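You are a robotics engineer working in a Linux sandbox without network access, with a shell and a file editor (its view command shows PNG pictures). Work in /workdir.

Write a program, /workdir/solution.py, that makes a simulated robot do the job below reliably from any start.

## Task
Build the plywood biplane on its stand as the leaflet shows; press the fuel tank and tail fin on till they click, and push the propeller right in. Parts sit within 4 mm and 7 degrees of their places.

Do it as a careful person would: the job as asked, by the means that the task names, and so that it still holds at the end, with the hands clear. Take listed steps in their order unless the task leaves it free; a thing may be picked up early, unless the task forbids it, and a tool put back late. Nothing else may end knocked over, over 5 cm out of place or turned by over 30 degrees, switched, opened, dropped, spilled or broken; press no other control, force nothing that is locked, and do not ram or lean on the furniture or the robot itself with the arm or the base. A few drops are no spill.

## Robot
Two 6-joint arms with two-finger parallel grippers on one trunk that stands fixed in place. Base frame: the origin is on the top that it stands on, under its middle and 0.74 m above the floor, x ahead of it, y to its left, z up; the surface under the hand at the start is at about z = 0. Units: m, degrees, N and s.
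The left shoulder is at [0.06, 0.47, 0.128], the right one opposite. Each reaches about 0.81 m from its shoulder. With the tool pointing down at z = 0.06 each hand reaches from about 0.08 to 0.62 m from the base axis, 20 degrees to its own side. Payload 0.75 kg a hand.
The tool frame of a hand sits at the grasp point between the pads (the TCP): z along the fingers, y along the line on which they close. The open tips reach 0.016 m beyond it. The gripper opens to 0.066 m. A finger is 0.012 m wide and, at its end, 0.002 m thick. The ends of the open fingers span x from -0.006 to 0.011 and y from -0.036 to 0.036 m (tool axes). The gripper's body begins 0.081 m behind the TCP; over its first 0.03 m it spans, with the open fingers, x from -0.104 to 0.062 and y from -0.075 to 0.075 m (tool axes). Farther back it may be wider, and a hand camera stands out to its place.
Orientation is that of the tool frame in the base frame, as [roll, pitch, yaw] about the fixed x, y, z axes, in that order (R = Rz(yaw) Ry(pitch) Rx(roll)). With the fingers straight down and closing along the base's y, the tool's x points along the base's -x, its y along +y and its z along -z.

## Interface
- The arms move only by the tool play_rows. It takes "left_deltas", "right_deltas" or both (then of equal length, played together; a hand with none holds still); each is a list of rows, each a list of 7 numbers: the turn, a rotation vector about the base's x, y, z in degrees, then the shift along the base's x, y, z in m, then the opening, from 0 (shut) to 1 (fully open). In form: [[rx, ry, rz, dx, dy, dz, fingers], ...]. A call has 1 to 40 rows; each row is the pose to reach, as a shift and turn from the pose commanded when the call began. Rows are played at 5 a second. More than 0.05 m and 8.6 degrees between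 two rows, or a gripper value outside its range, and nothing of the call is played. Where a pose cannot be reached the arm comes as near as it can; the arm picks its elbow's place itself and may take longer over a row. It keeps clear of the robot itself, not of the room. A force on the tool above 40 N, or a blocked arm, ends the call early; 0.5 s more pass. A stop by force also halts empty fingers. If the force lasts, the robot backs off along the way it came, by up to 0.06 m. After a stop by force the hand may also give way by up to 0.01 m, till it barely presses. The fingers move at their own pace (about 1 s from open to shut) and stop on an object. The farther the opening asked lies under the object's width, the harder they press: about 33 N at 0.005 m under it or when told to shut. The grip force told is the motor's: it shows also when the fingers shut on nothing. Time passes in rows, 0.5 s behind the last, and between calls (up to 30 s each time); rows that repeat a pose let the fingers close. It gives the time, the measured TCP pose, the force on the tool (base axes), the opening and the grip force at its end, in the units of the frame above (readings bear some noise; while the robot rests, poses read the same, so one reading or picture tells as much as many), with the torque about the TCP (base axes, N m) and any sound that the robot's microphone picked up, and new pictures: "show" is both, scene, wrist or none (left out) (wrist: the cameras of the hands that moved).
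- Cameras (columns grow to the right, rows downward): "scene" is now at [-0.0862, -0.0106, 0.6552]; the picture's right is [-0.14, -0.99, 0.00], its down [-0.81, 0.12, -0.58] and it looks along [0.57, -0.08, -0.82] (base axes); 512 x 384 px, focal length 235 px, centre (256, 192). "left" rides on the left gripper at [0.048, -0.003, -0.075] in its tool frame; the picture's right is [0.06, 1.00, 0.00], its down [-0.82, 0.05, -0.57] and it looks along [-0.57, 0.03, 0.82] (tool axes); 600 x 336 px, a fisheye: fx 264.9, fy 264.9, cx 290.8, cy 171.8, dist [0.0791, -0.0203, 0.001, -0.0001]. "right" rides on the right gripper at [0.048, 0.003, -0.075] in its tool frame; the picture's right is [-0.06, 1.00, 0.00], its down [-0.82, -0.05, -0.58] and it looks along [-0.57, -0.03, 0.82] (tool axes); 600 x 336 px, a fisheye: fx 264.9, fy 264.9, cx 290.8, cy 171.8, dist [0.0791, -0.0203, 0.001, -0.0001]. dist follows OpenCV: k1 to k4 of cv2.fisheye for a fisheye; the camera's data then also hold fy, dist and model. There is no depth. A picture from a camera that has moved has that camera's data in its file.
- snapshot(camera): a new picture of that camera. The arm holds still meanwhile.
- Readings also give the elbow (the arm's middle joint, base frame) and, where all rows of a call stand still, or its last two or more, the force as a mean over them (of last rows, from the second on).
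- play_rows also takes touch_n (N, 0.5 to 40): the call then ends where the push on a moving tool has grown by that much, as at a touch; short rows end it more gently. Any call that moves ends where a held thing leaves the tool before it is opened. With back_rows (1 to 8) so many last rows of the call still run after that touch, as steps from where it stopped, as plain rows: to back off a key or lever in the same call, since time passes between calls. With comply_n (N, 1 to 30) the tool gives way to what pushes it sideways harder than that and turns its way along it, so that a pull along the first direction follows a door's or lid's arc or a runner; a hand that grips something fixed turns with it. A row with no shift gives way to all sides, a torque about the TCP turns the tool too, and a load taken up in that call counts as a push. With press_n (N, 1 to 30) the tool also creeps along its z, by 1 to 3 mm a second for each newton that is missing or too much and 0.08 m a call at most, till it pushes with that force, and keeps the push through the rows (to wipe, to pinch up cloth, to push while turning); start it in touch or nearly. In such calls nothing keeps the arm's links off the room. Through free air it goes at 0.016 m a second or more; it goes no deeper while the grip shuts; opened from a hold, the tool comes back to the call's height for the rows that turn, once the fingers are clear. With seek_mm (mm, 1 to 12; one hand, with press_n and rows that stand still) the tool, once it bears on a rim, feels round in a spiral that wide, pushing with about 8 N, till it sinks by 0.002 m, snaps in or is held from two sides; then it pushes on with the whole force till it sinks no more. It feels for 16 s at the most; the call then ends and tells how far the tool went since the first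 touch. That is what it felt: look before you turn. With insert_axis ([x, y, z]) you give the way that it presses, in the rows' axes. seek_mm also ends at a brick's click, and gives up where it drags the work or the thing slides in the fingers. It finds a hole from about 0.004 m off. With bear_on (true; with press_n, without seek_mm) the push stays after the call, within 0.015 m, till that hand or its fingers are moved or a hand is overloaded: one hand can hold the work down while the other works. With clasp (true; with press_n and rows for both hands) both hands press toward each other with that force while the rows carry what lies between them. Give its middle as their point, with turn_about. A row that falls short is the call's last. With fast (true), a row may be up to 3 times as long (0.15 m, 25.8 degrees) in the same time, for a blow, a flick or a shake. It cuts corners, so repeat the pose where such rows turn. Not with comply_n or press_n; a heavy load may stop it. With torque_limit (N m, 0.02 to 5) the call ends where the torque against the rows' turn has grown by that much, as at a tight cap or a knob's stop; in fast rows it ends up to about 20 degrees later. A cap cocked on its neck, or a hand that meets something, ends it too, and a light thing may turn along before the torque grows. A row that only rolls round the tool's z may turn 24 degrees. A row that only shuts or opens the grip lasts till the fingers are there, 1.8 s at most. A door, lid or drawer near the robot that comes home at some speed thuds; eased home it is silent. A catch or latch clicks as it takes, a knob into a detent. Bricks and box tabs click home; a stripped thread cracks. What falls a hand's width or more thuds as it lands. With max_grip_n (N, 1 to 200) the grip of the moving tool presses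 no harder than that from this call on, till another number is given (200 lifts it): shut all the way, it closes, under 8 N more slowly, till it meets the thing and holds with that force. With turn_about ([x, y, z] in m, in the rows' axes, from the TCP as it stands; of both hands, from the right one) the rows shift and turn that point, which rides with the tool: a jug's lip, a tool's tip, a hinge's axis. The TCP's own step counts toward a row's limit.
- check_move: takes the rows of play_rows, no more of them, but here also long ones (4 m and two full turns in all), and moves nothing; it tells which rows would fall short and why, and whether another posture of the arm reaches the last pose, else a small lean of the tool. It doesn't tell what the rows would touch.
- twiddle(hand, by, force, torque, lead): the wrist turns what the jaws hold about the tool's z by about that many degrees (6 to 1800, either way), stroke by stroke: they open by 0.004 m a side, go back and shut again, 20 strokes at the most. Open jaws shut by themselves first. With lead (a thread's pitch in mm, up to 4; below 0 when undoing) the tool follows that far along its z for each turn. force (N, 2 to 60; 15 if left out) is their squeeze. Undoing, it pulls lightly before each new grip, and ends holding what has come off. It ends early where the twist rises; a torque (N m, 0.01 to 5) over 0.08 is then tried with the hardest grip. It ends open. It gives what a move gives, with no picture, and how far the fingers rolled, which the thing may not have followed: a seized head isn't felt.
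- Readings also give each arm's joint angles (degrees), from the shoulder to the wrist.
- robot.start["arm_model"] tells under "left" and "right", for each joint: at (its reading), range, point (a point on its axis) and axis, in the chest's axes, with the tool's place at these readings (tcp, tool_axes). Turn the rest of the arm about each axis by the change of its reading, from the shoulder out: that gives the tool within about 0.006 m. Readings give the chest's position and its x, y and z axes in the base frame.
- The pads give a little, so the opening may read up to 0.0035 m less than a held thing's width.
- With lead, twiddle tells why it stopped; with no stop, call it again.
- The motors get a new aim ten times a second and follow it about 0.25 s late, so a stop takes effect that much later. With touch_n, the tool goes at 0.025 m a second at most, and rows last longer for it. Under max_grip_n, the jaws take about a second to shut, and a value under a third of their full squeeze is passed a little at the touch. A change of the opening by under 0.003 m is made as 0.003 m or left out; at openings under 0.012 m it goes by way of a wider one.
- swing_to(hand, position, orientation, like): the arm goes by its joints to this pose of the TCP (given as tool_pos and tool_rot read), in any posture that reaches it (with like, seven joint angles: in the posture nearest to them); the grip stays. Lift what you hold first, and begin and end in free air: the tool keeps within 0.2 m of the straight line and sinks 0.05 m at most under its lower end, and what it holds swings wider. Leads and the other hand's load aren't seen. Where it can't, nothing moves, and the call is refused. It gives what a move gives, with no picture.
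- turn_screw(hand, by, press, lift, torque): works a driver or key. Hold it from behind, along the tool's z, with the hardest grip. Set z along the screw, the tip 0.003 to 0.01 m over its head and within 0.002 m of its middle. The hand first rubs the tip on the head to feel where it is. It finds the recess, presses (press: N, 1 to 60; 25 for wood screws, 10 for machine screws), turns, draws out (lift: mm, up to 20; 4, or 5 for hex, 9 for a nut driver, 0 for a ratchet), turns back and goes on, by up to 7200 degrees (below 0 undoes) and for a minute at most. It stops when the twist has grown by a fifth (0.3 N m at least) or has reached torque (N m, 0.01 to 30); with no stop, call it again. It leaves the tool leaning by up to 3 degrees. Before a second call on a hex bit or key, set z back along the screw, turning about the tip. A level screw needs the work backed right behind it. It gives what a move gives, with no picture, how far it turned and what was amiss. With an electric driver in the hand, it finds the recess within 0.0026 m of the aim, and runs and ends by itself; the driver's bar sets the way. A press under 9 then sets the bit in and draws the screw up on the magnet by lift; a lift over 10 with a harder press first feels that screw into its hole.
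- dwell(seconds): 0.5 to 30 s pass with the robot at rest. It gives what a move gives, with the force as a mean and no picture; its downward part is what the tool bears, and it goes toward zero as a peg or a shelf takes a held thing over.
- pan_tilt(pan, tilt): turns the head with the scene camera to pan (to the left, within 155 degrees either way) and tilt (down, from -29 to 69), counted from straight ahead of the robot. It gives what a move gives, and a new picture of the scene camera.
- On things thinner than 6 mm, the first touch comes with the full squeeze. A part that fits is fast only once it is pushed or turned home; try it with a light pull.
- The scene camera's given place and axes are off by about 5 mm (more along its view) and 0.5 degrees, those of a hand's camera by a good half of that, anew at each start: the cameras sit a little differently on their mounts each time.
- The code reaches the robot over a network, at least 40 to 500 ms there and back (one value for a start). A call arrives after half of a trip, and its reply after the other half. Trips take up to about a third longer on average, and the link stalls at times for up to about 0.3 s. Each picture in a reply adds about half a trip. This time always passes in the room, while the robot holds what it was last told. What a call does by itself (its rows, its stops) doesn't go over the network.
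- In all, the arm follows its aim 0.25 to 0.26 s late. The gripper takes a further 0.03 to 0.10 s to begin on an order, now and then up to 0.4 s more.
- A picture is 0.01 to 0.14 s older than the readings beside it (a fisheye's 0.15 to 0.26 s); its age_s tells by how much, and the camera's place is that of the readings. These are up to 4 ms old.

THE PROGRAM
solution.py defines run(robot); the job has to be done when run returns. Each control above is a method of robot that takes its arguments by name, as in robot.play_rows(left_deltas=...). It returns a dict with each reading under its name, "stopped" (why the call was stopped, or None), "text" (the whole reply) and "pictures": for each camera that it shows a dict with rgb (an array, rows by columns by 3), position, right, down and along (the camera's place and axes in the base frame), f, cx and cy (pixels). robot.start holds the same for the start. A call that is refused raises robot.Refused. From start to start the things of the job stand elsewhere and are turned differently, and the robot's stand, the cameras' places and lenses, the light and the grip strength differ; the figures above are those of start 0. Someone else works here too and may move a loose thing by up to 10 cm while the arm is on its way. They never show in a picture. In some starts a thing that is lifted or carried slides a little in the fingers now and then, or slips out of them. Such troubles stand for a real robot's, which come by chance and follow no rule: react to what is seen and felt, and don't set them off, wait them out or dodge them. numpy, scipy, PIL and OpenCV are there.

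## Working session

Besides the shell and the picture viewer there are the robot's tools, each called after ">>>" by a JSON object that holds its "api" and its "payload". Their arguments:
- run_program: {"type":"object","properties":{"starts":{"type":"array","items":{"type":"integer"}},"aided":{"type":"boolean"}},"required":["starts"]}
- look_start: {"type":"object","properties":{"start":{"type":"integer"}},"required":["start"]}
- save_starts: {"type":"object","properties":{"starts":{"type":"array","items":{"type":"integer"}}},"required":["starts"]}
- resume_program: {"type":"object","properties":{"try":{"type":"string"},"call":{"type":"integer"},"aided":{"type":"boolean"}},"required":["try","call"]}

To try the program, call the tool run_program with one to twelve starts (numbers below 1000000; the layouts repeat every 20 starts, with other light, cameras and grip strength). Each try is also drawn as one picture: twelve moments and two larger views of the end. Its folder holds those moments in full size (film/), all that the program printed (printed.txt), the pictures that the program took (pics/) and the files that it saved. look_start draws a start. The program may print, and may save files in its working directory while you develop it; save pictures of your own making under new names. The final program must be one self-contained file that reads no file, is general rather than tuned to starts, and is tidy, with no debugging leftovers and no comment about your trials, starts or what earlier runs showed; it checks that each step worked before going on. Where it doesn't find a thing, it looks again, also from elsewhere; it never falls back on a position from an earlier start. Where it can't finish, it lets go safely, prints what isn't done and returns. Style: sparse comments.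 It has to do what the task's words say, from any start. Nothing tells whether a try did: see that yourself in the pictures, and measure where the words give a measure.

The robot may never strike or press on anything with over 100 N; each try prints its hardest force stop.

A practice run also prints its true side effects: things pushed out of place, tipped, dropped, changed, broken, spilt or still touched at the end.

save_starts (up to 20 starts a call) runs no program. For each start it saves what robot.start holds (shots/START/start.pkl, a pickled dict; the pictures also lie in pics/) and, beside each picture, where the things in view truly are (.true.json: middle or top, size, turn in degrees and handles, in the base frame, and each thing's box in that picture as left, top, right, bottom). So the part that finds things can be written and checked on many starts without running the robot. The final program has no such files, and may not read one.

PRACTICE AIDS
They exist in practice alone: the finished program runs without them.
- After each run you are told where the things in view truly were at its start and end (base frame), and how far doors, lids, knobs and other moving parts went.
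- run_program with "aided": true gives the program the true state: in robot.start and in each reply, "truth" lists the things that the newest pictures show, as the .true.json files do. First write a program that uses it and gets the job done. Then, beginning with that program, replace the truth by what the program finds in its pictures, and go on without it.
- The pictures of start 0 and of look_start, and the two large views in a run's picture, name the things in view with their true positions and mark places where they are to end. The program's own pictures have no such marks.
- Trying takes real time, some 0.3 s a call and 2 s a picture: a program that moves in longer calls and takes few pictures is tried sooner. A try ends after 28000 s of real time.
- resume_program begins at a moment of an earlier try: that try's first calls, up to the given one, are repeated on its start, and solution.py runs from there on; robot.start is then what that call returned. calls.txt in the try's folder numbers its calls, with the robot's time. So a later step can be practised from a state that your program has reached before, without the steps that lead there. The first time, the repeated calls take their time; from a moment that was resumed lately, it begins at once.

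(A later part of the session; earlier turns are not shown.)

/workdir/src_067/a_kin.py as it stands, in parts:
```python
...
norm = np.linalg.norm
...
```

View /workdir/tmp/o.png

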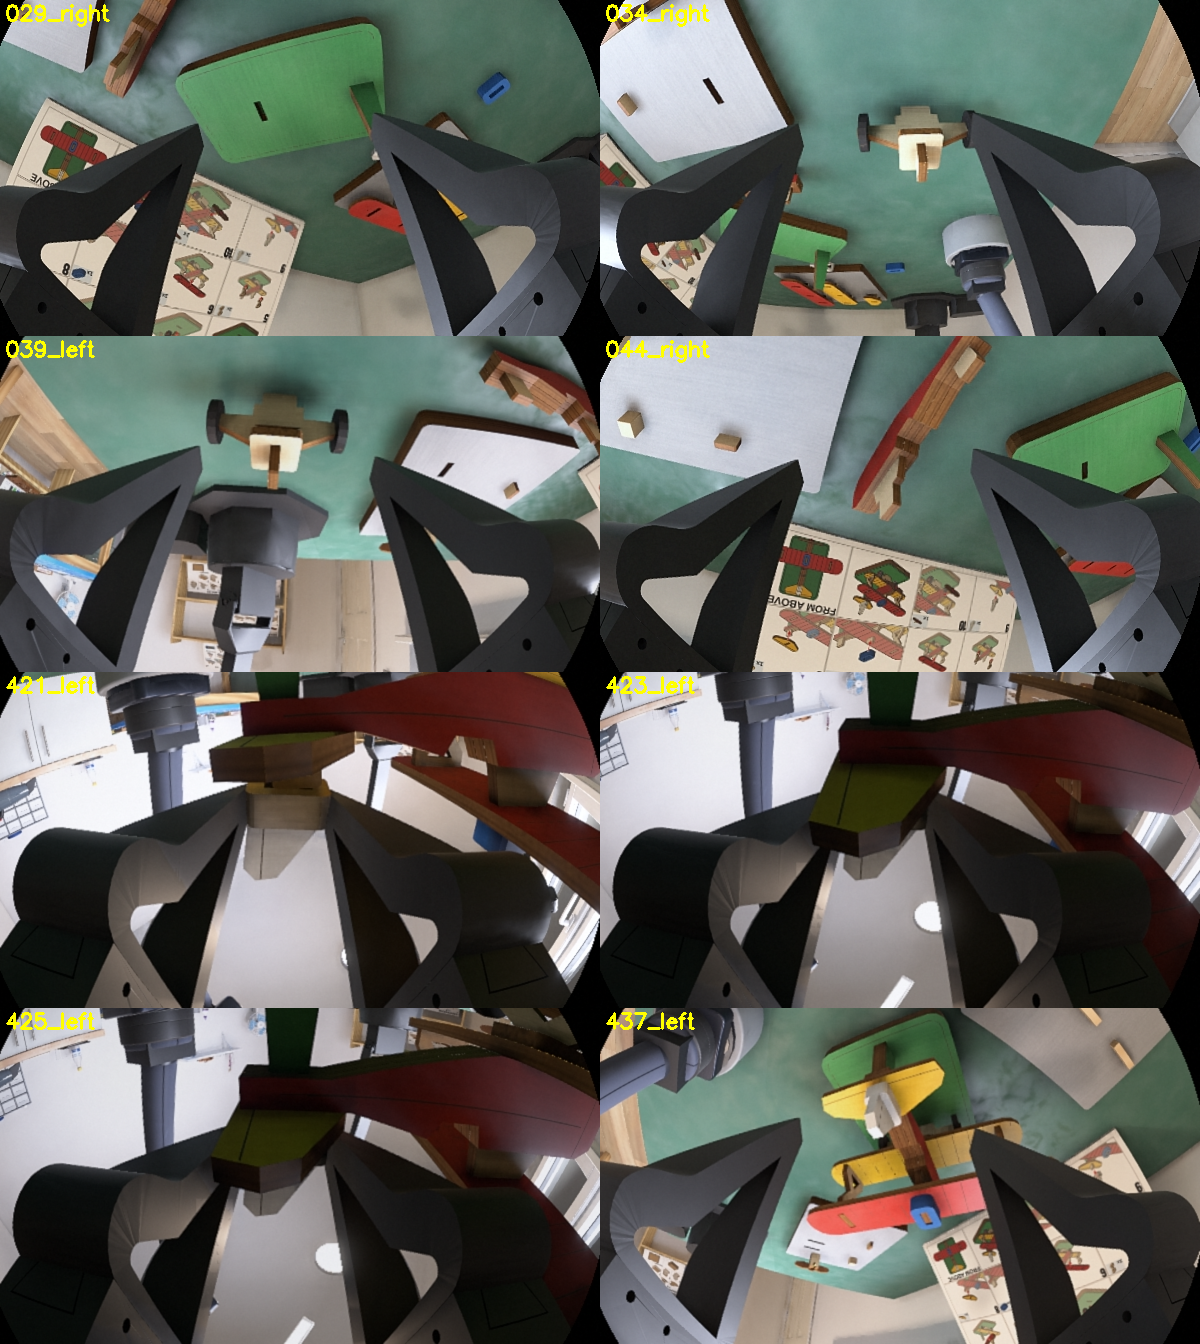

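```bash
cd /workdir; cat src/f_rig.py
```

```text
from e_arm import *
# ---------------------------------------------------------------- moving

WIDEST, FRONT = .066, .65
SAG = np.array([0, -.1, -.15, -.5, -.39, 0]) * DEG
STOPS = np.array([[-174, -103, 3, -174, -125, -174], [174, 69.5, 177, 174, 125.5, 174]]) * DEG
FRICTION = np.array([.3, .6, .5, .25, .25, .35]) * DEG
STIFFNESS = np.array([43, 170, 170, 40, 30, 11])
SIGNS = np.array(np.meshgrid(1, *[[1, -1]] * 5)).reshape(6, -1).T
PARKED = {side: np.array([yaw, -8, 97, 0, 91, yaw]) * DEG for side, yaw in (('left', -28), ('right', 28))}
POLE = Shape(Hull([(x - .4 * z * .3, y, z) for x, y in disc(52, 8, 0) for z in (0, 600)], 'grey'), step=30 * MM)
FOOT = Shape(Prism('z', 0, 22, [disc(108, 8, 0)], 'dark', 'dark', True), Prism('z', 0, 190, [disc(72, 8, 0)], 'dark', 'dark', True), step=30 * MM)
FEET = [(FOOT, pose(p=s * [1, 1, 0])) for s in SHOULDER.values()]
# The robot refuses to take a hand into this zone round either foot.
GUARD = Shape(Prism('z', 0, 108, [disc(116, 16, 0)], 'dark', 'dark', True), step=30 * MM)
FIXTURES, GUARDS = FEET + [(POLE, pose())], [(GUARD, T) for _, T in FEET]


def limbs(side, q):
    """Centres of balls, 45 mm in radius, along the arm."""
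    T, points, _ = chain(side, q)
    u, upper = np.linspace(0, 1, 7)[:, None], rz(q[0]) @ ry(q[1]) @ (UPPER_ARM * Z)
    return np.vstack([points[1] + upper * u[3:], points[2] + (points[3] - points[2]) * u, points[3] + T[:3, 2] * .05])


def reachable(q, slack=0.):
    return bool((q > LOWEST - slack).all() and (q < HIGHEST + slack).all())


class Route:
    """Finds joint angles from where an arm is to a goal that keep clear of everything."""

    OFF = [(0, 0), (.03, 0), (0, .04), (.07, 0), (.04, .06), (.12, 0), (.08, .1), (.19, 0)]

    def __init__(self, rig, arm, goal):
        self.rig, self.arm, self.start, self.goal = rig, arm, arm.q + arm.bias, goal
        self.obstacles, self.load = rig.world.bodies(arm, arm.held), arm.held and (arm.held.shape, arm.held.T)
        self.ends = [(fk(arm.side, q), self.room(q, .02)) for q in (self.start, goal)]
        self.trees = [[self.start]], [[goal]]

    def room(self, q, limit):
        return self.rig.room(self.arm, q, self.obstacles, limit, load=self.load, partner=self.rig.other(self.arm).q)

    def steps(self, nodes, fineness=1):
        path = []
        for a, b in zip(nodes, nodes[1:]):
            d = between(fk(self.arm.side, a), fk(self.arm.side, b))
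            n = int(fineness * max(norm(d[:3]) / .02, abs(b - a).max() / (4 * DEG))) + 1
            path += [a + (b - a) * (k + 1) / n for k in range(n)]
        return path

    def free(self, nodes, margin):
        """Whether a way keeps the margin, or near its ends about as much room as there is there."""
        for fineness in (1, 3):
            for q in np.random.default_rng(0).permutation(self.steps(nodes, fineness)):
                T = fk(self.arm.side, q)
                need = min(margin, *(g - 2 * MM + 6 * margin * max(norm(between(E, T) * [1, 1, 1, .1, .1, .1]) - .025, 0) for E, g in self.ends))
                if self.room(q, need + MM) < need:
                    return False
        return True

    def away(self, q, up, back):
        moved = ik(self.arm.side, shifted(fk(self.arm.side, q) @ pose(p=-back * Z), up * Z))
        return moved if reachable(moved) and abs(moved - q).max() < 50 * DEG else q - np.array([0, 2.2, -.7, 0, 0, 0]) * (up + back)

    def plain(self):
        """Ways that step up or back at both ends; where there is little room, those that don't come last."""
        def cost(pair):
            return np.sum(pair) + sum(g < .01 and not any(step) for step, (_, g) in zip(pair, self.ends))

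        vias = [(cost(pair), pair, []) for pair in itertools.product(self.OFF, self.OFF)]
        vias += [(cost((step, step)) + .5, (step, step), [PARKED[self.arm.side]]) for step in self.OFF]
        for _, (first, last), middle in sorted(vias, key=lambda via: via[0]):
            nodes = [self.away(self.start, *first), *middle, self.away(self.goal, *last)]
            if all(reachable(q, 8 * DEG) for q in nodes):
                yield [self.start, *nodes, self.goal]

    def explored(self, margin, rounds):
        """Grows a tree of free moves from each end till their nearest branches can be linked."""
        rng = self.rig.rng
        for k in range(rounds):
            tree = self.trees[k % 2]
            base = self.away(tree[rng.integers(len(tree))][-1], *rng.uniform(0, .06, 2) * rng.integers(2))
            q = np.clip(base + rng.normal(size=6) * [.3, .3, .4, .4, .4, .7] * rng.uniform(.1, 1), LOWEST, HIGHEST)
            branch = min(tree, key=lambda b: norm(b[-1] - q))
            if self.free([branch[-1], q], margin):
                tree.append(branch + [q])
                out, back = (min(t, key=lambda b: norm(b[-1] - q)) for t in self.trees)
                if self.free([out[-1], back[-1]], margin):
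                    nodes = out + back[::-1]
                    for i in range(len(nodes) - 3, 1, -1):
                        if self.free([nodes[i - 1], nodes[i + 1]], margin):
                            del nodes[i]
                    return nodes

    def path(self):
        """The way in steps: long ones where there is room to spare, else short ones with a halt at each corner."""
        for margin, rounds in ((.025, 100), (.012, 300), (.004, 1500)):
            nodes = next((way for way in self.plain() if self.free(way, margin)), None) or self.explored(margin, rounds)
            if nodes:
                path = self.steps(nodes if margin > .02 else np.repeat(nodes, 2, axis=0))
                return path[:3] + path[3:-4:1 + (margin > .02)] + path[3:][-4:] + path[-1:] * 2
        raise Trouble('no free way for the %s arm' % self.arm.side)


class Rig:
    def __init__(self, robot):
        self.robot, self.world, self.wall, self.clicks, self.boldness = robot, World(), .565, 0, 0
        self.rng = np.random.default_rng(0)
        self.arms = [Arm(self.world, side, robot.start) for side in ('left', 'right')]
        self.stated = Camera.stated(robot.start['pictures']['scene'])
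        self.head = Camera(self.world, 'head', self.stated, spread(5, .5))
        self.head.proven = True
        for arm in self.arms:
            arm.command, arm.adrift, arm.opening, arm.trim = arm.tool, True, WIDEST, np.array([0, -.24, -.06, 0, 0, 0]) * DEG

    def other(self, arm):
        return self.arms[arm is self.arms[0]]

    def call(self, control, **arguments):
        reply = getattr(self.robot, control)(**arguments)
        for arm in self.arms:
            if arm.side + '_tool_pos' in reply:
                arm.read(reply)
        heard = reply['text'].partition('heard')[2].partition('\n')[0]
        self.clicks += heard.count('snap') + heard.count('click') - heard.count('pop')
        return reply

    def snapshot(self, arm):
        return Picture(self.call('snapshot', camera=arm.side)['pictures'][arm.side], arm.camera)

    def look(self, arm, *focus):
        picture = self.snapshot(arm)
        self.world.observe(picture, focus)
        arm.looks += arm.seen
        return picture

    def calibrate(self, arm):
        """Finds how a camera sits on its hand: what changes in the picture as the fingers shut gives their outline."""
        self.anchor(arm)
        before = self.snapshot(arm).image
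        self.fingers(arm, .02)
        picture, centre = self.snapshot(arm), apply(arm.pose(), PAD)
        change = np.log((picture.image + 10) / (before + 10))
        moved = np.clip(norm(change - np.median(change, (0, 1)), axis=2) / .12 - .5, 0, 1)
        moved = cv2.erode(cv2.medianBlur(moved, 5), np.ones((3, 3)))[..., None]
        picture.image = np.float32(moved * COLOURS['dark'][0] + (1 - moved) * arm.camera.mat)
        G = self.world.relation(arm, arm.camera, centre)
        fit = Fit(picture, arm.bodies()[:2], [], centre, G @ self.world.cov @ G.T + spread(.03, .02))
        if fit.support > .55:
            self.world.constrain(G, fit.motion, np.linalg.inv(fit.information / 15 + np.linalg.inv(spread(30, 10))))
        self.fingers(arm, WIDEST)
        self.look(arm)

    def look_round(self, pan, tilt):
        data = self.call('pan_tilt', pan=pan, tilt=tilt)['pictures']['scene']
        self.head.T, self.stated = Camera.stated(data) @ inv(self.stated) @ self.head.T, Camera.stated(data)
        self.head.loosen(spread(1.5, .2))
        picture = Picture(data, self.head)
        self.world.observe(picture)
        return picture

    def aim(self, arm, q, lead=0):
        """The pose to command so that the arm truly comes to rest at the joint angles q."""
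        load = gravity_torques(arm.side, q)
        return fk(arm.side, np.clip(q - arm.error[:6] - arm.error[6:12] * load - arm.error[12:] + SAG * load + arm.trim + lead, *STOPS))

    def anchor(self, arm):
        """The arm's command; if that isn't known exactly, it gets one where it stands."""
        if arm.adrift:
            T = self.aim(arm, arm.q + arm.bias)
            with contextlib.suppress(self.robot.Refused):
                reply = self.call('swing_to', hand=arm.side, position=T[:3, 3].tolist(), like=arm.joints,
                                  orientation=Rotation.from_matrix(T[:3, :3]).as_euler('xyz', degrees=True).tolist())
                arm.command, arm.adrift = arm.tool if reply['stopped'] else T, bool(reply['stopped'])
        return arm.command

    def play(self, arm, poses):
        rows = []
        for A, B in zip([self.anchor(arm), *poses], poses):
            d = between(A, B)
            n = int(max(norm(d[:3]) / .048, norm(d[3:]) / (8.3 * DEG))) + 1
            rows += [nudged(A, d * (k + 1) / n) for k in range(n)]
        for k in range(0, len(rows), 40):
            steps = np.array([between(arm.command, T) for T in rows[k:k + 40]])
            deltas = np.c_[steps[:, 3:] / DEG, steps[:, :3], [arm.opening / WIDEST] * len(steps)].tolist()
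            reply = self.call('play_rows', **{arm.side + '_deltas': deltas}, show='none')
            arm.command = rows[k + len(steps) - 1]
            if reply['stopped'] or any('out of reach' in key for key in reply):
                arm.command, arm.adrift = arm.tool, True
                raise Trouble('a move ended early: %s' % (reply['stopped'] or 'out of reach'))

    def fingers(self, arm, opening):
        arm.opening = min(opening, WIDEST)
        for _ in range(3 * (abs(arm.width - arm.opening) > 1.5 * MM)):
            width = arm.width
            self.play(arm, [self.anchor(arm)] * 3)
            if abs(arm.width - arm.opening) < 1.5 * MM or abs(arm.width - width) < .3 * MM:
                break

    def follow(self, arm, poses, point=PAD, pushes=None, tail=6):
        """Leads the tool through true poses, with a point of it pushing with the given forces.

        Moving joints are led by their friction, and the others are shaken by as much so that they don't stick.
        """
        last, rows, n = arm.q + arm.bias, [], len(poses) + tail
        for k in range(n):
            i = min(k, len(poses) - 1)
            q = ik(arm.side, poses[i])
            T, points, axes = chain(arm.side, q)
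            J = np.cross(axes, apply(T, point) - points)
            if k == 0:
                signs = SIGNS[norm((SIGNS * FRICTION) @ J, axis=1).argmin()]
            moving, last = np.clip((q - last) / (.5 * FRICTION), -1, 1), q
            shake = 1.2 * signs * (-1) ** (k // 2) * min(1, (n - 1 - k) / max(tail / 2, 1))
            strain = 0 if pushes is None else J @ pushes[i] / STIFFNESS
            rows.append(self.aim(arm, q, strain + FRICTION * (.7 * moving + (1 - abs(moving)) * shake)))
        self.play(arm, rows)

    def glide(self, arm, T, speed=.025, tail=2):
        start, d = arm.pose(), between(arm.pose(), T)
        n = int(max(norm(d[:3]), norm(d[3:]) * .1) / speed * 5) + 1
        self.follow(arm, [nudged(start, d * (k + 1) / n) for k in range(n)], tail=tail)

    def settle(self, arm, T, tolerance, point=PAD, tries=3):
        """Comes to rest with a point of the tool within the tolerance, if it can."""
        for _ in range(tries):
            self.glide(arm, T, tail=10)
            arm.trim = np.clip(arm.trim + .2 * (ik(arm.side, T) - arm.q - arm.bias), -.6 * DEG, .6 * DEG)
            if norm(apply(arm.pose(), point) - apply(T, point)) < tolerance:
                break

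    def room(self, arm, q, obstacles, limit, width=None, load=None, partner=None):
        """The least gap, up to the limit, between an arm with its load and all else."""
        T, balls, width = fk(arm.side, q), limbs(arm.side, q), arm.width if width is None else width
        own = hand(T, width) + ([(load[0], T @ load[1])] if load else [])
        corners = np.vstack([apply(B, s.corners) for s, B in own])
        far = np.maximum(corners.max(0), balls.max(0) + .045)
        limit = min(limit, corners[:, 2].min(), balls[:, 2].min() - .045, 4 * (self.wall - far[1]), FRONT - far[0])
        if partner is not None:
            its = limbs(self.other(arm).side, partner)
            limit = min(limit, norm(balls[:, None] - its, axis=2).min() - .09, norm(corners[:, None] - its, axis=2).min() - .045)
        for shape, B in obstacles:
            if shape.hi[2] > .1 or shape is PALM:
                limit = min(limit, shape.nearest(apply(inv(B), balls), limit + .045) - .045)
        if min(norm(corners - B[:3, 3] - .05 * Z, axis=1).min() for _, B in GUARDS) < .2:
            limit = gap(hand(self.aim(arm, q), width), GUARDS, limit - self.boldness) + self.boldness
        return gap(own, obstacles + FIXTURES, limit)

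    def travel(self, arm, T):
        self.play(arm, [self.aim(arm, q) for q in Route(self, arm, ik(arm.side, T)).path()])

    def park(self, arm):
        if abs(arm.q + arm.bias - PARKED[arm.side]).max() > 6 * DEG:
            self.travel(arm, fk(arm.side, PARKED[arm.side]))
```

```bash
cd /workdir; cat > tmp/meas.py <<'E'
import numpy as np,sys
# rows: start, then x y z yaw (mm, deg) for stand, uc, lw, fus, strut, strut, uw, tp, prop, tank, fin
nom=dict(uc=(26,0,43),lw=(26,0,63),fus=(-2.6,0,101),s1=(26,78,92),s2=(26,78,92),uw=(26,0,121),tp=(-71,0,95),prop=(75.3,0,86),tank=(26,0,131),fin=(-72.3,0,120))
for line in sys.stdin:
    v=np.array(line.split(),float)
    if not len(v): continue
    s=v[1:5]; P=v[5:].reshape(-1,4); th=np.radians(s[3]); f=np.array([np.sin(th),-np.cos(th)]); l=np.array([np.cos(th),np.sin(th)])
    worst=[]
    for (n,(a,b,z)),p in zip(nom.items(),P):
        d=p[:2]-s[:2]; e=np.linalg.norm([d@f-a,abs(d@l)-b,p[2]-z]); per=360 if n in('fus','tp','prop','fin') else 180
        worst.append((round(e,1),n,abs((p[3]-s[3]+per/2)%per-per/2)))
    print(int(v[0]),'worst mm',max(worst)[:2],'worst deg',max(w[2] for w in worst))
E
python3 tmp/meas.py <<'E'
450 301 -80 41 -122 279 -66 43 59 279 -67 63 -121 303 -81 101 -122 238 -133 92 58 319 0 92 -122 279 -66 121 -121 361 -118 95 -121 236 -40 86 -122 279 -66 131 -122 363 -118 120 -122
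451 250 -58 41 42 267 -77 43 42 267 -77 63 -139 249 -56 101 41 326 -26 92 42 209 -129 92 -139 267 -77 121 42 204 -4 95 41 300 -115 86 42 267 -77 131 -139 203 -3 120 41
452 291 21 41 15 297 -4 43 15 297 -4 63 15 291 23 101 14 373 16 92 15 222 -25 92 -165 297 -4 121 -165 274 90 95 14 309 -53 86 14 297 -4 131 -166 274 91 120 14
453 225 10 41 57 246 -4 43 57 246 -4 63 -123 222 12 101 58 289 61 92 -123 204 -69 92 -123 246 -3 121 -123 164 48 95 57 288 -30 86 59 246 -4 131 -121 163 49 120 59
454 342 54 41 40 358 34 43 -140 358 34 63 -141 341 56 101 38 419 83 92 39 298 -16 92 -141 358 34 121 -141 298 110 95 38 389 -5 86 39 358 34 131 -142 297 111 120 39
455 286 -32 41 -93 260 -30 43 -93 260 -30 63 -93 288 -32 101 -93 256 -108 92 -93 264 48 92 -93 260 -30 121 -93 357 -35 95 -92 210 -27 86 -94 260 -30 131 -93 358 -35 120 -94
456 321 55 41 -115 297 66 43 -115 298 66 63 -115 323 53 101 -116 264 -4 92 65 331 136 92 -116 298 66 121 -116 384 23 95 -116 253 88 86 -118 297 66 131 64 386 22 120 -116
457 282 72 41 87 308 71 43 -93 308 71 63 -93 280 72 101 88 312 149 92 87 304 -7 92 -93 308 71 121 -93 211 74 95 88 358 70 86 89 308 71 131 -91 210 74 120 88
458 294 72 41 -99 269 76 43 -99 269 76 63 -99 297 72 101 -98 257 -1 92 -99 280 153 92 -99 269 76 121 -99 364 62 95 -98 219 83 86 -99 269 76 131 82 366 62 120 -98
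459 278 -50 41 88 304 -50 43 -92 304 -50 63 -91 276 -49 101 88 306 28 92 -91 303 -128 92 -91 304 -50 121 -91 207 -48 95 89 354 -51 86 90 304 -50 131 89 206 -47 120 88
460 251 -18 41 116 274 -7 43 116 274 -7 63 -64 248 -19 101 116 240 63 92 116 308 -77 92 -64 274 -7 121 -64 186 -49 95 116 319 14 86 116 274 -7 131 -64 185 -49 120 115
461 325 66 41 -100 299 71 43 -100 299 71 63 -99 327 66 101 -99 287 -6 92 -99 312 148 92 -99 299 71 121 -99 395 56 95 -99 250 78 86 -99 299 71 131 81 397 56 120 -100
E
```

```text
450 worst mm (np.float64(1.3), 's2') worst deg 1.0
451 worst mm (np.float64(2.0), 'tp') worst deg 1.0
452 worst mm (np.float64(2.0), 'prop') worst deg 1.0
453 worst mm (np.float64(1.6), 'tp') worst deg 2.0
454 worst mm (np.float64(2.3), 'tp') worst deg 2.0
455 worst mm (np.float64(1.3), 'prop') worst deg 1.0
456 worst mm (np.float64(2.5), 'fin') worst deg 3.0
457 worst mm (np.float64(2.1), 'prop') worst deg 2.0
458 worst mm (np.float64(1.4), 'fin') worst deg 1.0
459 worst mm (np.float64(1.9), 's2') worst deg 2.0
460 worst mm (np.float64(1.2), 'tp') worst deg 1.0
461 worst mm (np.float64(2.7), 'fin') worst deg 1.0
```

>>> {"api": "run_program", "payload": {"starts": [463,464,466,467,468,469,470,471,472,473,474,475], "aided": false}}

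```text
start 463: the program ran to its end; ended at 1106 s after 489 calls; force stops 0; side effects: none; picture: runs/070_start463/film.png
truly, at the start (base frame, m): biplane stand middle [0.305, 0.044, 0.041], turned 93.0 degrees; undercarriage middle [0.153, -0.343, 0.036], turned 90.0 degrees; lower wing middle [0.27, 0.344, 0.028], turned -108.0 degrees; fuselage middle [0.14, -0.102, 0.035], turned 177.0 degrees; wing strut middle [0.24, -0.277, 0.036], turned -91.0 degrees; wing strut middle [0.24, -0.315, 0.036], turned -91.0 degrees; upper wing middle [0.339, 0.322, 0.028], turned -108.0 degrees; tailplane middle [0.224, 0.435, 0.028], turned -108.0 degrees; propeller middle [0.256, -0.351, 0.043], turned -1.0 degrees; fuel tank middle [0.157, 0.367, 0.007], turned 52.0 degrees; tail fin middle [0.21, 0.198, 0.006], turned 143.0 degrees; wing parts board middle [0.274, 0.343, 0.013], turned -108.0 degrees; biplane leaflet middle [0.546, 0.076, 0.133], turned -92.0 degrees; fuselage parts board middle [0.287, -0.261, 0.025], turned -91.0 degrees
truly, at the end (base frame, m): biplane stand middle [0.303, 0.04, 0.041], turned 91.0 degrees; undercarriage middle [0.329, 0.04, 0.043], turned -89.0 degrees; lower wing middle [0.329, 0.04, 0.063], turned -90.0 degrees; fuselage middle [0.3, 0.04, 0.101], turned 91.0 degrees; wing strut middle [0.329, 0.118, 0.092], turned 90.0 degrees; wing strut middle [0.329, -0.038, 0.092], turned -90.0 degrees; upper wing middle [0.329, 0.04, 0.121], turned -90.0 degrees; tailplane middle [0.232, 0.038, 0.095], turned 91.0 degrees; propeller middle [0.379, 0.041, 0.086], turned 91.0 degrees; fuel tank middle [0.329, 0.04, 0.131], turned 91.0 degrees; tail fin middle [0.23, 0.039, 0.12], turned 92.0 degrees;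 wing parts board middle [0.274, 0.343, 0.013], turned -108.0 degrees; fuselage parts board middle [0.286, -0.262, 0.025], turned -91.0 degrees; biplane leaflet middle [0.546, 0.076, 0.133], turned -92.0 degrees
the upper wing is not home
The biplane is built.

start 464: the program ran to its end; ended at 985 s after 477 calls; force stops 0; side effects: none; picture: runs/070_start464/film.png
truly, at the start (base frame, m): biplane stand middle [0.248, -0.054, 0.041], turned -91.0 degrees; undercarriage middle [0.252, -0.292, 0.04], turned -86.0 degrees; lower wing middle [0.291, 0.18, 0.028], turned -86.0 degrees; fuselage middle [0.251, -0.171, 0.035], turned -72.0 degrees; wing strut middle [0.26, -0.374, 0.036], turned -86.0 degrees; wing strut middle [0.262, -0.412, 0.036], turned -86.0 degrees; upper wing middle [0.364, 0.185, 0.028], turned -86.0 degrees; tailplane middle [0.216, 0.248, 0.028], turned -86.0 degrees; propeller middle [0.281, -0.447, 0.043], turned 4.0 degrees; fuel tank middle [0.222, 0.154, 0.023], turned 4.0 degrees; tail fin middle [0.127, 0.126, 0.006], turned -52.0 degrees; wing parts board middle [0.296, 0.181, 0.013], turned -86.0 degrees; biplane leaflet middle [0.568, -0.005, 0.133], turned -89.0 degrees; fuselage parts board middle [0.304, -0.355, 0.025], turned -86.0 degrees
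truly, at the end (base frame, m): biplane stand middle [0.248, -0.055, 0.041], turned -91.0 degrees; undercarriage middle [0.222, -0.055, 0.043], turned -90.0 degrees; lower wing middle [0.222, -0.056, 0.063], turned -90.0 degrees; fuselage middle [0.25, -0.055, 0.101], turned -89.0 degrees; wing strut middle [0.222, -0.133, 0.092], turned -90.0 degrees; wing strut middle [0.222, 0.023, 0.092], turned -90.0 degrees; upper wing middle [0.222, -0.056, 0.121], turned -90.0 degrees; tailplane middle [0.319, -0.054, 0.095], turned -89.0 degrees; propeller middle [0.172, -0.056, 0.086], turned -89.0 degrees; fuel tank middle [0.222, -0.055, 0.131], turned -89.0 degrees; tail fin middle [0.32, -0.054, 0.12], turned -88.0 degrees; fuselage parts board middle [0.304, -0.354, 0.025], turned -86.0 degrees; wing parts board middle [0.296, 0.181, 0.013], turned -86.0 degrees; biplane leaflet middle [0.568, -0.005, 0.133], turned -89.0 degrees
The biplane is built.

start 466: the program ran to its end; ended at 1342 s after 559 calls; force stops 0; side effects: none; picture: runs/070_start466/film.png
truly, at the start (base frame, m): biplane stand middle [0.301, 0.059, 0.041], turned -69.0 degrees; undercarriage middle [0.055, -0.098, 0.036], turned 94.0 degrees; lower wing middle [0.332, 0.326, 0.028], turned -94.0 degrees; fuselage middle [0.372, -0.19, 0.051], turned -164.0 degrees; wing strut middle [0.286, -0.246, 0.036], turned -74.0 degrees; wing strut middle [0.296, -0.283, 0.036], turned -74.0 degrees; upper wing middle [0.405, 0.321, 0.028], turned -94.0 degrees; tailplane middle [0.266, 0.402, 0.028], turned -94.0 degrees; propeller middle [0.321, -0.314, 0.043], turned 16.0 degrees; fuel tank middle [0.189, 0.376, 0.007], turned 151.0 degrees; tail fin middle [0.196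, 0.222, 0.009], turned -152.0 degrees; fuselage parts board middle [0.326, -0.219, 0.025], turned -74.0 degrees; wing parts board middle [0.337, 0.325, 0.013], turned -94.0 degrees; biplane leaflet middle [0.598, 0.067, 0.133], turned -95.0 degrees
truly, at the end (base frame, m): biplane stand middle [0.3, 0.055, 0.041], turned -68.0 degrees; undercarriage middle [0.275, 0.045, 0.043], turned -69.0 degrees; lower wing middle [0.275, 0.045, 0.063], turned -68.0 degrees; fuselage middle [0.302, 0.056, 0.101], turned -67.0 degrees; wing strut middle [0.304, -0.027, 0.092], turned -69.0 degrees; wing strut middle [0.247, 0.118, 0.092], turned 112.0 degrees; upper wing middle [0.275, 0.045, 0.121], turned -69.0 degrees; tailplane middle [0.365, 0.082, 0.095], turned -68.0 degrees; propeller middle [0.23, 0.026, 0.086], turned -66.0 degrees; fuel tank middle [0.275, 0.045, 0.131], turned -67.0 degrees; tail fin middle [0.366, 0.083, 0.12], turned -67.0 degrees; wing parts board middle [0.337, 0.325, 0.013], turned -94.0 degrees; fuselage parts board middle [0.322, -0.221, 0.025], turned -75.0 degrees; biplane leaflet middle [0.598, 0.067, 0.133], turned -95.0 degrees
the upper wing is not home
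the fuselage is not where it should be
The biplane is built.

start 467: the program ran to its end; ended at 879 s after 424 calls; force stops 0; side effects: none; picture: runs/070_start467/film.png
truly, at the start (base frame, m): biplane stand middle [0.286, 0.019, 0.041], turned -26.0 degrees; undercarriage middle [0.305, -0.179, 0.04], turned -93.0 degrees; lower wing middle [0.333, 0.362, 0.028], turned -85.0 degrees; fuselage middle [0.402, -0.235, 0.051], turned 177.0 degrees; wing strut middle [0.302, -0.261, 0.036], turned -93.0 degrees; wing strut middle [0.3, -0.299, 0.036], turned -93.0 degrees; upper wing middle [0.406, 0.369, 0.028], turned -85.0 degrees; tailplane middle [0.256, 0.427, 0.028], turned -85.0 degrees; propeller middle [0.314, -0.336, 0.043], turned -3.0 degrees; fuel tank middle [0.191, 0.33, 0.007], turned 92.0 degrees; tail fin middle [0.155, 0.189, 0.006], turned 44.0 degrees; wing parts board middle [0.338, 0.362, 0.013], turned -85.0 degrees; fuselage parts board middle [0.349, -0.248, 0.025], turned -93.0 degrees; biplane leaflet middle [0.596, 0.088, 0.133], turned -92.0 degrees
truly, at the end (base frame, m): biplane stand middle [0.286, 0.018, 0.041], turned -26.0 degrees; undercarriage middle [0.275, -0.005, 0.043], turned -26.0 degrees; lower wing middle [0.275, -0.005, 0.063], turned -26.0 degrees; fuselage middle [0.287, 0.02, 0.101], turned -26.0 degrees; wing strut middle [0.345, -0.04, 0.092], turned -26.0 degrees; wing strut middle [0.204, 0.028, 0.092], turned -26.0 degrees; upper wing middle [0.274, -0.005, 0.121], turned -26.0 degrees; tailplane middle [0.318, 0.082, 0.095], turned -26.0 degrees; propeller middle [0.252, -0.049, 0.086], turned -26.0 degrees; fuel tank middle [0.274, -0.005, 0.131], turned -26.0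 degrees; tail fin middle [0.318, 0.083, 0.12], turned -26.0 degrees; wing parts board middle [0.338, 0.362, 0.013], turned -85.0 degrees; fuselage parts board middle [0.348, -0.249, 0.025], turned -93.0 degrees; biplane leaflet middle [0.596, 0.088, 0.133], turned -92.0 degrees
The biplane is built.

start 468: the program ran to its end; ended at 1080 s after 472 calls; force stops 0; side effects: none; picture: runs/070_start468/film.png
truly, at the start (base frame, m): biplane stand middle [0.333, -0.012, 0.041], turned -83.0 degrees; undercarriage middle [0.124, -0.224, 0.036], turned -71.0 degrees; lower wing middle [0.318, 0.302, 0.028], turned -94.0 degrees; fuselage middle [0.16, -0.117, 0.035], turned 93.0 degrees; wing strut middle [0.279, -0.296, 0.036], turned -87.0 degrees; wing strut middle [0.281, -0.334, 0.036], turned -87.0 degrees; upper wing middle [0.391, 0.297, 0.028], turned -94.0 degrees; tailplane middle [0.253, 0.38, 0.028], turned -94.0 degrees; propeller middle [0.299, -0.37, 0.043], turned 3.0 degrees; fuel tank middle [0.277, 0.158, 0.01], turned 87.0 degrees; tail fin middle [0.158, 0.111, 0.006], turned 142.0 degrees; wing parts board middle [0.323, 0.302, 0.013], turned -94.0 degrees; biplane leaflet middle [0.584, -0.013, 0.133], turned -80.0 degrees; fuselage parts board middle [0.324, -0.278, 0.025], turned -87.0 degrees
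truly, at the end (base frame, m): biplane stand middle [0.333, -0.015, 0.041], turned -82.0 degrees; undercarriage middle [0.307, -0.019, 0.043], turned -82.0 degrees; lower wing middle [0.307, -0.019, 0.063], turned -83.0 degrees; fuselage middle [0.335, -0.015, 0.101], turned -81.0 degrees; wing strut middle [0.317, -0.096, 0.092], turned -83.0 degrees; wing strut middle [0.297, 0.058, 0.092], turned -83.0 degrees; upper wing middle [0.307, -0.019, 0.121], turned -83.0 degrees; tailplane middle [0.403, -0.004, 0.095], turned -81.0 degrees; propeller middle [0.258, -0.026, 0.086], turned -82.0 degrees; fuel tank middle [0.307, -0.019, 0.131], turned 98.0 degrees; tail fin middle [0.404, -0.004, 0.12], turned -82.0 degrees; wing parts board middle [0.323, 0.302, 0.013], turned -94.0 degrees; fuselage parts board middle [0.323, -0.278, 0.025], turned -87.0 degrees; biplane leaflet middle [0.584, -0.013, 0.133], turned -80.0 degrees
The biplane is built.

start 469: the program ran to its end; ended at 1192 s after 561 calls; force stops 0; side effects: none; picture: runs/070_start469/film.png
truly, at the start (base frame, m): biplane stand middle [0.295, -0.093, 0.041], turned -166.0 degrees; undercarriage middle [0.28, -0.281, 0.04], turned -93.0 degrees; lower wing middle [0.274, 0.274, 0.028], turned -66.0 degrees; fuselage middle [0.377, -0.336, 0.051], turned 177.0 degrees; wing strut middle [0.278, -0.363, 0.036], turned -93.0 degrees; wing strut middle [0.276, -0.401, 0.036], turned -93.0 degrees; upper wing middle [0.34, 0.304, 0.028], turned -66.0 degrees; tailplane middle [0.179, 0.311, 0.028], turned -66.0 degrees; propeller middle [0.291, -0.438, 0.043], turned -3.0 degrees; fuel tank middle [0.359, 0.067, 0.007], turned 67.0 degrees; tail fin middle [0.242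, 0.053, 0.006], turned 68.0 degrees; fuselage parts board middle [0.325, -0.349, 0.025], turned -93.0 degrees; biplane leaflet middle [0.59, -0.08, 0.133], turned -86.0 degrees; wing parts board middle [0.278, 0.276, 0.013], turned -66.0 degrees
truly, at the end (base frame, m): biplane stand middle [0.293, -0.094, 0.041], turned -166.0 degrees; undercarriage middle [0.287, -0.069, 0.043], turned 14.0 degrees; lower wing middle [0.287, -0.069, 0.063], turned -165.0 degrees; fuselage middle [0.294, -0.097, 0.101], turned -166.0 degrees; wing strut middle [0.212, -0.089, 0.092], turned 15.0 degrees; wing strut middle [0.362, -0.049, 0.092], turned -165.0 degrees; upper wing middle [0.287, -0.069, 0.121], turned 15.0 degrees; tailplane middle [0.31, -0.163, 0.095], turned -166.0 degrees; propeller middle [0.276, -0.021, 0.086], turned -166.0 degrees; fuel tank middle [0.287, -0.069, 0.131], turned 13.0 degrees; tail fin middle [0.31, -0.165, 0.12], turned -166.0 degrees; fuselage parts board middle [0.324, -0.349, 0.025], turned -93.0 degrees; wing parts board middle [0.278, 0.276, 0.013], turned -66.0 degrees; biplane leaflet middle [0.59, -0.08, 0.133], turned -86.0 degrees
a move ended early: stopped in row 35 (left hand): the held thing left the tool; the commanded pose is now the measured one
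a move ended early: stopped in row 6 (right hand): the held thing left the tool; the commanded pose is now the measured one
The biplane is built.

start 470: the program ran to its end; ended at 1081 s after 502 calls; force stops 0; side effects: none; picture: runs/070_start470/film.png
truly, at the start (base frame, m): biplane stand middle [0.301, -0.08, 0.041], turned -122.0 degrees; undercarriage middle [0.302, -0.284, 0.04], turned -91.0 degrees; lower wing middle [0.327, 0.207, 0.028], turned -95.0 degrees; fuselage middle [0.358, -0.539, 0.035], turned -101.0 degrees; wing strut middle [0.302, -0.366, 0.036], turned -91.0 degrees; wing strut middle [0.301, -0.404, 0.036], turned -91.0 degrees; upper wing middle [0.4, 0.201, 0.028], turned -95.0 degrees; tailplane middle [0.262, 0.284, 0.028], turned -95.0 degrees; propeller middle [0.316, -0.441, 0.043], turned -1.0 degrees; fuel tank middle [0.161, 0.301, 0.007], turned 143.0 degrees; tail fin middle [0.177, 0.168, 0.006], turned 131.0 degrees; fuselage parts board middle [0.348, -0.351, 0.025], turned -91.0 degrees; wing parts board middle [0.332, 0.207, 0.013], turned -95.0 degrees; biplane leaflet middle [0.576, -0.014, 0.133], turned -89.0 degrees
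truly, at the end (base frame, m): biplane stand middle [0.301, -0.081, 0.041], turned -121.0 degrees; undercarriage middle [0.279, -0.067, 0.043], turned 59.0 degrees; lower wing middle [0.279, -0.067, 0.063], turned -121.0 degrees; fuselage middle [0.303, -0.082, 0.101], turned -121.0 degrees; wing strut middle [0.238, -0.134, 0.092], turned 59.0 degrees; wing strut middle [0.319, 0.0, 0.092], turned -122.0 degrees; upper wing middle [0.279, -0.067, 0.121], turned -121.0 degrees; tailplane middle [0.362, -0.117, 0.095], turned -121.0 degrees; propeller middle [0.236, -0.041, 0.086], turned -121.0 degrees; fuel tank middle [0.279, -0.067, 0.131], turned -121.0 degrees; tail fin middle [0.363, -0.118, 0.12], turned -121.0 degrees; fuselage parts board middle [0.347, -0.352, 0.025], turned -91.0 degrees; wing parts board middle [0.332, 0.207, 0.013], turned -95.0 degrees; biplane leaflet middle [0.576, -0.014, 0.133], turned -89.0 degrees
The biplane is built.

start 471: the program ran to its end; ended at 922 s after 405 calls; force stops 0; side effects: none; picture: runs/070_start471/film.png
truly, at the start (base frame, m): biplane stand middle [0.25, -0.059, 0.041], turned 41.0 degrees; undercarriage middle [0.237, -0.274, 0.04], turned -89.0 degrees; lower wing middle [0.278, 0.279, 0.028], turned -89.0 degrees; fuselage middle [0.122, -0.28, 0.035], turned -22.0 degrees; wing strut middle [0.241, -0.356, 0.036], turned -89.0 degrees; wing strut middle [0.241, -0.394, 0.036], turned -89.0 degrees; upper wing middle [0.351, 0.28, 0.028], turned -89.0 degrees; tailplane middle [0.206, 0.35, 0.028], turned -89.0 degrees; propeller middle [0.258, -0.43, 0.043], turned 1.0 degrees; fuel tank middle [0.11, 0.3, 0.007], turned -13.0 degrees; tail fin middle [0.133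, 0.154, 0.006], turned -50.0 degrees; biplane leaflet middle [0.52, -0.042, 0.133], turned -86.0 degrees; fuselage parts board middle [0.286, -0.339, 0.025], turned -89.0 degrees; wing parts board middle [0.283, 0.279, 0.013], turned -89.0 degrees
truly, at the end (base frame, m): biplane stand middle [0.247, -0.06, 0.041], turned 40.0 degrees; undercarriage middle [0.263, -0.08, 0.043], turned 40.0 degrees; lower wing middle [0.263, -0.08, 0.063], turned 40.0 degrees; fuselage middle [0.245, -0.058, 0.101], turned 39.0 degrees; wing strut middle [0.323, -0.03, 0.092], turned 40.0 degrees; wing strut middle [0.204, -0.13, 0.092], turned -140.0 degrees; upper wing middle [0.263, -0.08, 0.121], turned 40.0 degrees; tailplane middle [0.203, -0.004, 0.095], turned 39.0 degrees; propeller middle [0.294, -0.119, 0.086], turned 40.0 degrees; fuel tank middle [0.263, -0.08, 0.131], turned -141.0 degrees; tail fin middle [0.202, -0.003, 0.12], turned 39.0 degrees; fuselage parts board middle [0.285, -0.34, 0.025], turned -89.0 degrees; wing parts board middle [0.283, 0.279, 0.013], turned -89.0 degrees; biplane leaflet middle [0.52, -0.042, 0.133], turned -86.0 degrees
The biplane is built.

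start 472: the program ran to its end; ended at 973 s after 439 calls; force stops 0; side effects: none; picture: runs/070_start472/film.png
truly, at the start (base frame, m): biplane stand middle [0.292, 0.022, 0.041], turned 15.0 degrees; undercarriage middle [0.288, -0.18, 0.04], turned -87.0 degrees; lower wing middle [0.336, 0.332, 0.028], turned -92.0 degrees; fuselage middle [0.391, -0.225, 0.051], turned -177.0 degrees; wing strut middle [0.295, -0.262, 0.036], turned -87.0 degrees; wing strut middle [0.297, -0.3, 0.036], turned -87.0 degrees; upper wing middle [0.409, 0.33, 0.028], turned -92.0 degrees; tailplane middle [0.267, 0.406, 0.028], turned -92.0 degrees; propeller middle [0.315, -0.336, 0.043], turned 3.0 degrees; fuel tank middle [0.197, 0.368, 0.007], turned -17.0 degrees; tail fin middle [0.231, 0.185, 0.006], turned 16.0 degrees; wing parts board middle [0.341, 0.332, 0.013], turned -92.0 degrees; fuselage parts board middle [0.34, -0.244, 0.025], turned -87.0 degrees; biplane leaflet middle [0.591, 0.094, 0.133], turned -96.0 degrees
truly, at the end (base frame, m): biplane stand middle [0.291, 0.019, 0.041], turned 15.0 degrees; undercarriage middle [0.298, -0.006, 0.043], turned 15.0 degrees; lower wing middle [0.298, -0.006, 0.063], turned 15.0 degrees; fuselage middle [0.29, 0.022, 0.101], turned 15.0 degrees; wing strut middle [0.373, 0.014, 0.092], turned 15.0 degrees; wing strut middle [0.223, -0.026, 0.092], turned -165.0 degrees; upper wing middle [0.297, -0.006, 0.121], turned -165.0 degrees; tailplane middle [0.272, 0.088, 0.095], turned 15.0 degrees; propeller middle [0.311, -0.054, 0.086], turned 16.0 degrees; fuel tank middle [0.298, -0.006, 0.131], turned -165.0 degrees; tail fin middle [0.272, 0.089, 0.12], turned 16.0 degrees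; wing parts board middle [0.341, 0.331, 0.013], turned -91.0 degrees; fuselage parts board middle [0.339, -0.244, 0.025], turned -86.0 degrees; biplane leaflet middle [0.591, 0.094, 0.133], turned -96.0 degrees
a move ended early: stopped in row 8 (left hand): the held thing left the tool; the commanded pose is now the measured one
a move ended early: stopped in row 11 (left hand): the held thing left the tool; the commanded pose is now the measured one
The biplane is built.

start 473: the program ran to its end; ended at 1110 s after 477 calls; force stops 0; side effects: none; picture: runs/070_start473/film.png
truly, at the start (base frame, m): biplane stand middle [0.297, -0.028, 0.041], turned 56.0 degrees; undercarriage middle [0.091, -0.233, 0.036], turned -2.0 degrees; lower wing middle [0.275, 0.259, 0.028], turned -84.0 degrees; fuselage middle [0.295, -0.169, 0.035], turned 88.0 degrees; wing strut middle [0.258, -0.365, 0.036], turned -85.0 degrees; wing strut middle [0.262, -0.403, 0.036], turned -85.0 degrees; upper wing middle [0.347, 0.266, 0.028], turned -84.0 degrees; tailplane middle [0.197, 0.323, 0.028], turned -84.0 degrees; propeller middle [0.281, -0.438, 0.043], turned 5.0 degrees; fuel tank middle [0.131, 0.131, 0.007], turned -84.0 degrees; tail fin middle [0.276, 0.114, 0.006], turned 35.0 degrees; wing parts board middle [0.28, 0.259, 0.013], turned -84.0 degrees; fuselage parts board middle [0.303, -0.345, 0.025], turned -85.0 degrees; biplane leaflet middle [0.562, -0.054, 0.133], turned -92.0 degrees
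truly, at the end (base frame, m): biplane stand middle [0.297, -0.029, 0.041], turned 55.0 degrees; undercarriage middle [0.318, -0.043, 0.043], turned 55.0 degrees; lower wing middle [0.318, -0.043, 0.063], turned 55.0 degrees; fuselage middle [0.295, -0.027, 0.101], turned 56.0 degrees; wing strut middle [0.363, 0.021, 0.092], turned -125.0 degrees; wing strut middle [0.274, -0.107, 0.092], turned -125.0 degrees; upper wing middle [0.318, -0.043, 0.121], turned 55.0 degrees; tailplane middle [0.238, 0.011, 0.095], turned 56.0 degrees; propeller middle [0.36, -0.071, 0.086], turned 57.0 degrees; fuel tank middle [0.318, -0.043, 0.131], turned -125.0 degrees; tail fin middle [0.237, 0.012, 0.12], turned 56.0 degrees; fuselage parts board middle [0.302, -0.345, 0.025], turned -85.0 degrees; wing parts board middle [0.28, 0.259, 0.013], turned -84.0 degrees; biplane leaflet middle [0.562, -0.054, 0.133], turned -92.0 degrees
The biplane is built.

start 474: the program ran to its end; ended at 1020 s after 459 calls; force stops 0; side effects: none; picture: runs/070_start474/film.png
truly, at the start (base frame, m): biplane stand middle [0.344, 0.059, 0.041], turned 41.0 degrees; undercarriage middle [0.303, -0.154, 0.04], turned -91.0 degrees; lower wing middle [0.339, 0.333, 0.028], turned -82.0 degrees; fuselage middle [0.402, -0.206, 0.051], turned 179.0 degrees; wing strut middle [0.304, -0.236, 0.036], turned -91.0 degrees; wing strut middle [0.303, -0.274, 0.036], turned -91.0 degrees; upper wing middle [0.411, 0.343, 0.028], turned -82.0 degrees; tailplane middle [0.258, 0.394, 0.028], turned -82.0 degrees; propeller middle [0.319, -0.311, 0.043], turned -1.0 degrees; fuel tank middle [0.178, 0.278, 0.007], turned 64.0 degrees; tail fin middle [0.175, 0.191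, 0.006], turned 135.0 degrees; fuselage parts board middle [0.35, -0.221, 0.025], turned -91.0 degrees; wing parts board middle [0.343, 0.333, 0.013], turned -82.0 degrees; biplane leaflet middle [0.596, 0.09, 0.133], turned -83.0 degrees
truly, at the end (base frame, m): biplane stand middle [0.343, 0.057, 0.041], turned 41.0 degrees; undercarriage middle [0.36, 0.037, 0.043], turned -139.0 degrees; lower wing middle [0.36, 0.037, 0.063], turned -139.0 degrees; fuselage middle [0.341, 0.058, 0.101], turned 42.0 degrees; wing strut middle [0.42, 0.088, 0.092], turned 41.0 degrees; wing strut middle [0.301, -0.014, 0.092], turned -139.0 degrees; upper wing middle [0.36, 0.037, 0.121], turned -139.0 degrees; tailplane middle [0.295, 0.109, 0.095], turned 42.0 degrees; propeller middle [0.394, 0.0, 0.086], turned 43.0 degrees; fuel tank middle [0.36, 0.037, 0.131], turned -138.0 degrees; tail fin middle [0.294, 0.11, 0.12], turned 43.0 degrees; wing parts board middle [0.343, 0.333, 0.013], turned -82.0 degrees; fuselage parts board middle [0.348, -0.223, 0.025], turned -91.0 degrees; biplane leaflet middle [0.596, 0.09, 0.133], turned -83.0 degrees
The biplane is built.

start 475: the program ran to its end; ended at 997 s after 475 calls; force stops 0; side effects: none; picture: runs/070_start475/film.png
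truly, at the start (base frame, m): biplane stand middle [0.286, -0.029, 0.041], turned -94.0 degrees; undercarriage middle [0.249, -0.239, 0.04], turned -98.0 degrees; lower wing middle [0.264, 0.243, 0.028], turned -84.0 degrees; fuselage middle [0.34, -0.303, 0.051], turned 172.0 degrees; wing strut middle [0.239, -0.321, 0.036], turned -98.0 degrees; wing strut middle [0.233, -0.358, 0.036], turned -98.0 degrees; upper wing middle [0.336, 0.25, 0.028], turned -84.0 degrees; tailplane middle [0.186, 0.307, 0.028], turned -84.0 degrees; propeller middle [0.244, -0.397, 0.043], turned -8.0 degrees; fuel tank middle [0.159, 0.171, 0.018], turned 98.0 degrees; tail fin middle [0.261, 0.086, 0.006], turned -31.0 degrees; wing parts board middle [0.268, 0.243, 0.013], turned -84.0 degrees; fuselage parts board middle [0.287, -0.311, 0.025], turned -98.0 degrees; biplane leaflet middle [0.539, 0.001, 0.133], turned -96.0 degrees
truly, at the end (base frame, m): biplane stand middle [0.285, -0.032, 0.041], turned -93.0 degrees; lower wing middle [0.259, -0.03, 0.063], turned -93.0 degrees; fuselage middle [0.288, -0.031, 0.101], turned -92.0 degrees; wing strut middle [0.255, -0.108, 0.092], turned -93.0 degrees; wing strut middle [0.263, 0.048, 0.092], turned -93.0 degrees; upper wing middle [0.259, -0.03, 0.121], turned -93.0 degrees; tailplane middle [0.356, -0.034, 0.095], turned -92.0 degrees; propeller middle [0.21, -0.028, 0.086], turned -93.0 degrees; fuel tank middle [0.259, -0.03, 0.131], turned -92.0 degrees; tail fin middle [0.358, -0.034, 0.12], turned -91.0 degrees; fuselage parts board middle [0.286, -0.311, 0.025], turned -98.0 degrees; wing parts board middle [0.269, 0.243, 0.013], turned -84.0 degrees; biplane leaflet middle [0.539, 0.001, 0.133], turned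 -96.0 degrees
The biplane is built.
```

```bash
cd /workdir; python3 tmp/meas.py <<'E'
463 303 40 41 91 329 40 43 -89 329 40 63 -90 300 40 101 91 329 118 92 90 329 -38 92 -90 329 40 121 -90 232 38 95 91 379 41 86 91 329 40 131 91 230 39 120 92
464 248 -55 41 -91 222 -55 43 -90 222 -56 63 -90 250 -55 101 -89 222 -133 92 -90 222 23 92 -90 222 -56 121 -90 319 -54 95 -89 172 -56 86 -89 222 -55 131 -89 320 -54 120 -88
466 300 55 41 -68 275 45 43 -69 275 45 63 -68 302 56 101 -67 304 -27 92 -69 247 118 92 112 275 45 121 -69 365 82 95 -68 230 26 86 -66 275 45 131 -67 366 83 120 -67
467 286 18 41 -26 275 -5 43 -26 275 -5 63 -26 287 20 101 -26 345 -40 92 -26 204 28 92 -26 274 -5 121 -26 318 82 95 -26 252 -49 86 -26 274 -5 131 -26 318 83 120 -26
468 333 -15 41 -82 307 -19 43 -82 307 -19 63 -83 335 -15 101 -81 317 -96 92 -83 297 58 92 -83 307 -19 121 -83 403 -4 95 -81 258 -26 86 -82 307 -19 131 98 404 -4 120 -82
469 293 -94 41 -166 287 -69 43 14 287 -69 63 -165 294 -97 101 -166 212 -89 92 15 362 -49 92 -165 287 -69 121 15 310 -163 95 -166 276 -21 86 -166 287 -69 131 13 310 -165 120 -166
470 301 -81 41 -121 279 -67 43 59 279 -67 63 -121 303 -82 101 -121 238 -134 92 59 319 0 92 -122 279 -67 121 -121 362 -117 95 -121 236 -41 86 -121 279 -67 131 -121 363 -118 120 -121
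471 247 -60 41 40 263 -80 43 40 263 -80 63 40 245 -58 101 39 323 -30 92 40 204 -130 92 -140 263 -80 121 40 203 -4 95 39 294 -119 86 40 263 -80 131 -141 202 -3 120 39
472 291 19 41 15 298 -6 43 15 298 -6 63 15 290 22 101 15 373 14 92 15 223 -26 92 -165 297 -6 121 -165 272 88 95 15 311 -54 86 16 298 -6 131 -165 272 89 120 16
473 297 -29 41 55 318 -43 43 55 318 -43 63 55 295 -27 101 56 363 21 92 -125 274 -107 92 -125 318 -43 121 55 238 11 95 56 360 -71 86 57 318 -43 131 -125 237 12 120 56
474 343 57 41 41 360 37 43 -139 360 37 63 -139 341 58 101 42 420 88 92 41 301 -14 92 -139 360 37 121 -139 295 109 95 42 394 0 86 43 360 37 131 -138 294 110 120 43
475 285 -32 41 -93 259 -30 43 -93 259 -30 63 -93 288 -31 101 -92 255 -108 92 -93 263 48 92 -93 259 -30 121 -93 356 -34 95 -92 210 -28 86 -93 259 -30 131 -92 358 -34 120 -91
E
```

```text
463 worst mm (np.float64(1.4), 's2') worst deg 1.0
464 worst mm (np.float64(2.4), 'prop') worst deg 3.0
466 worst mm (np.float64(1.4), 'fin') worst deg 2.0
467 worst mm (np.float64(1.2), 'prop') worst deg 0.0
468 worst mm (np.float64(1.2), 'tp') worst deg 1.0
469 worst mm (np.float64(1.7), 's1') worst deg 1.0
470 worst mm (np.float64(1.3), 'prop') worst deg 1.0
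471 worst mm (np.float64(2.3), 'tp') worst deg 1.0
472 worst mm (np.float64(0.8), 'tp') worst deg 1.0
473 worst mm (np.float64(1.8), 'prop') worst deg 2.0
474 worst mm (np.float64(2.2), 'fin') worst deg 2.0
475 worst mm (np.float64(2.0), 'fin') worst deg 2.0
```

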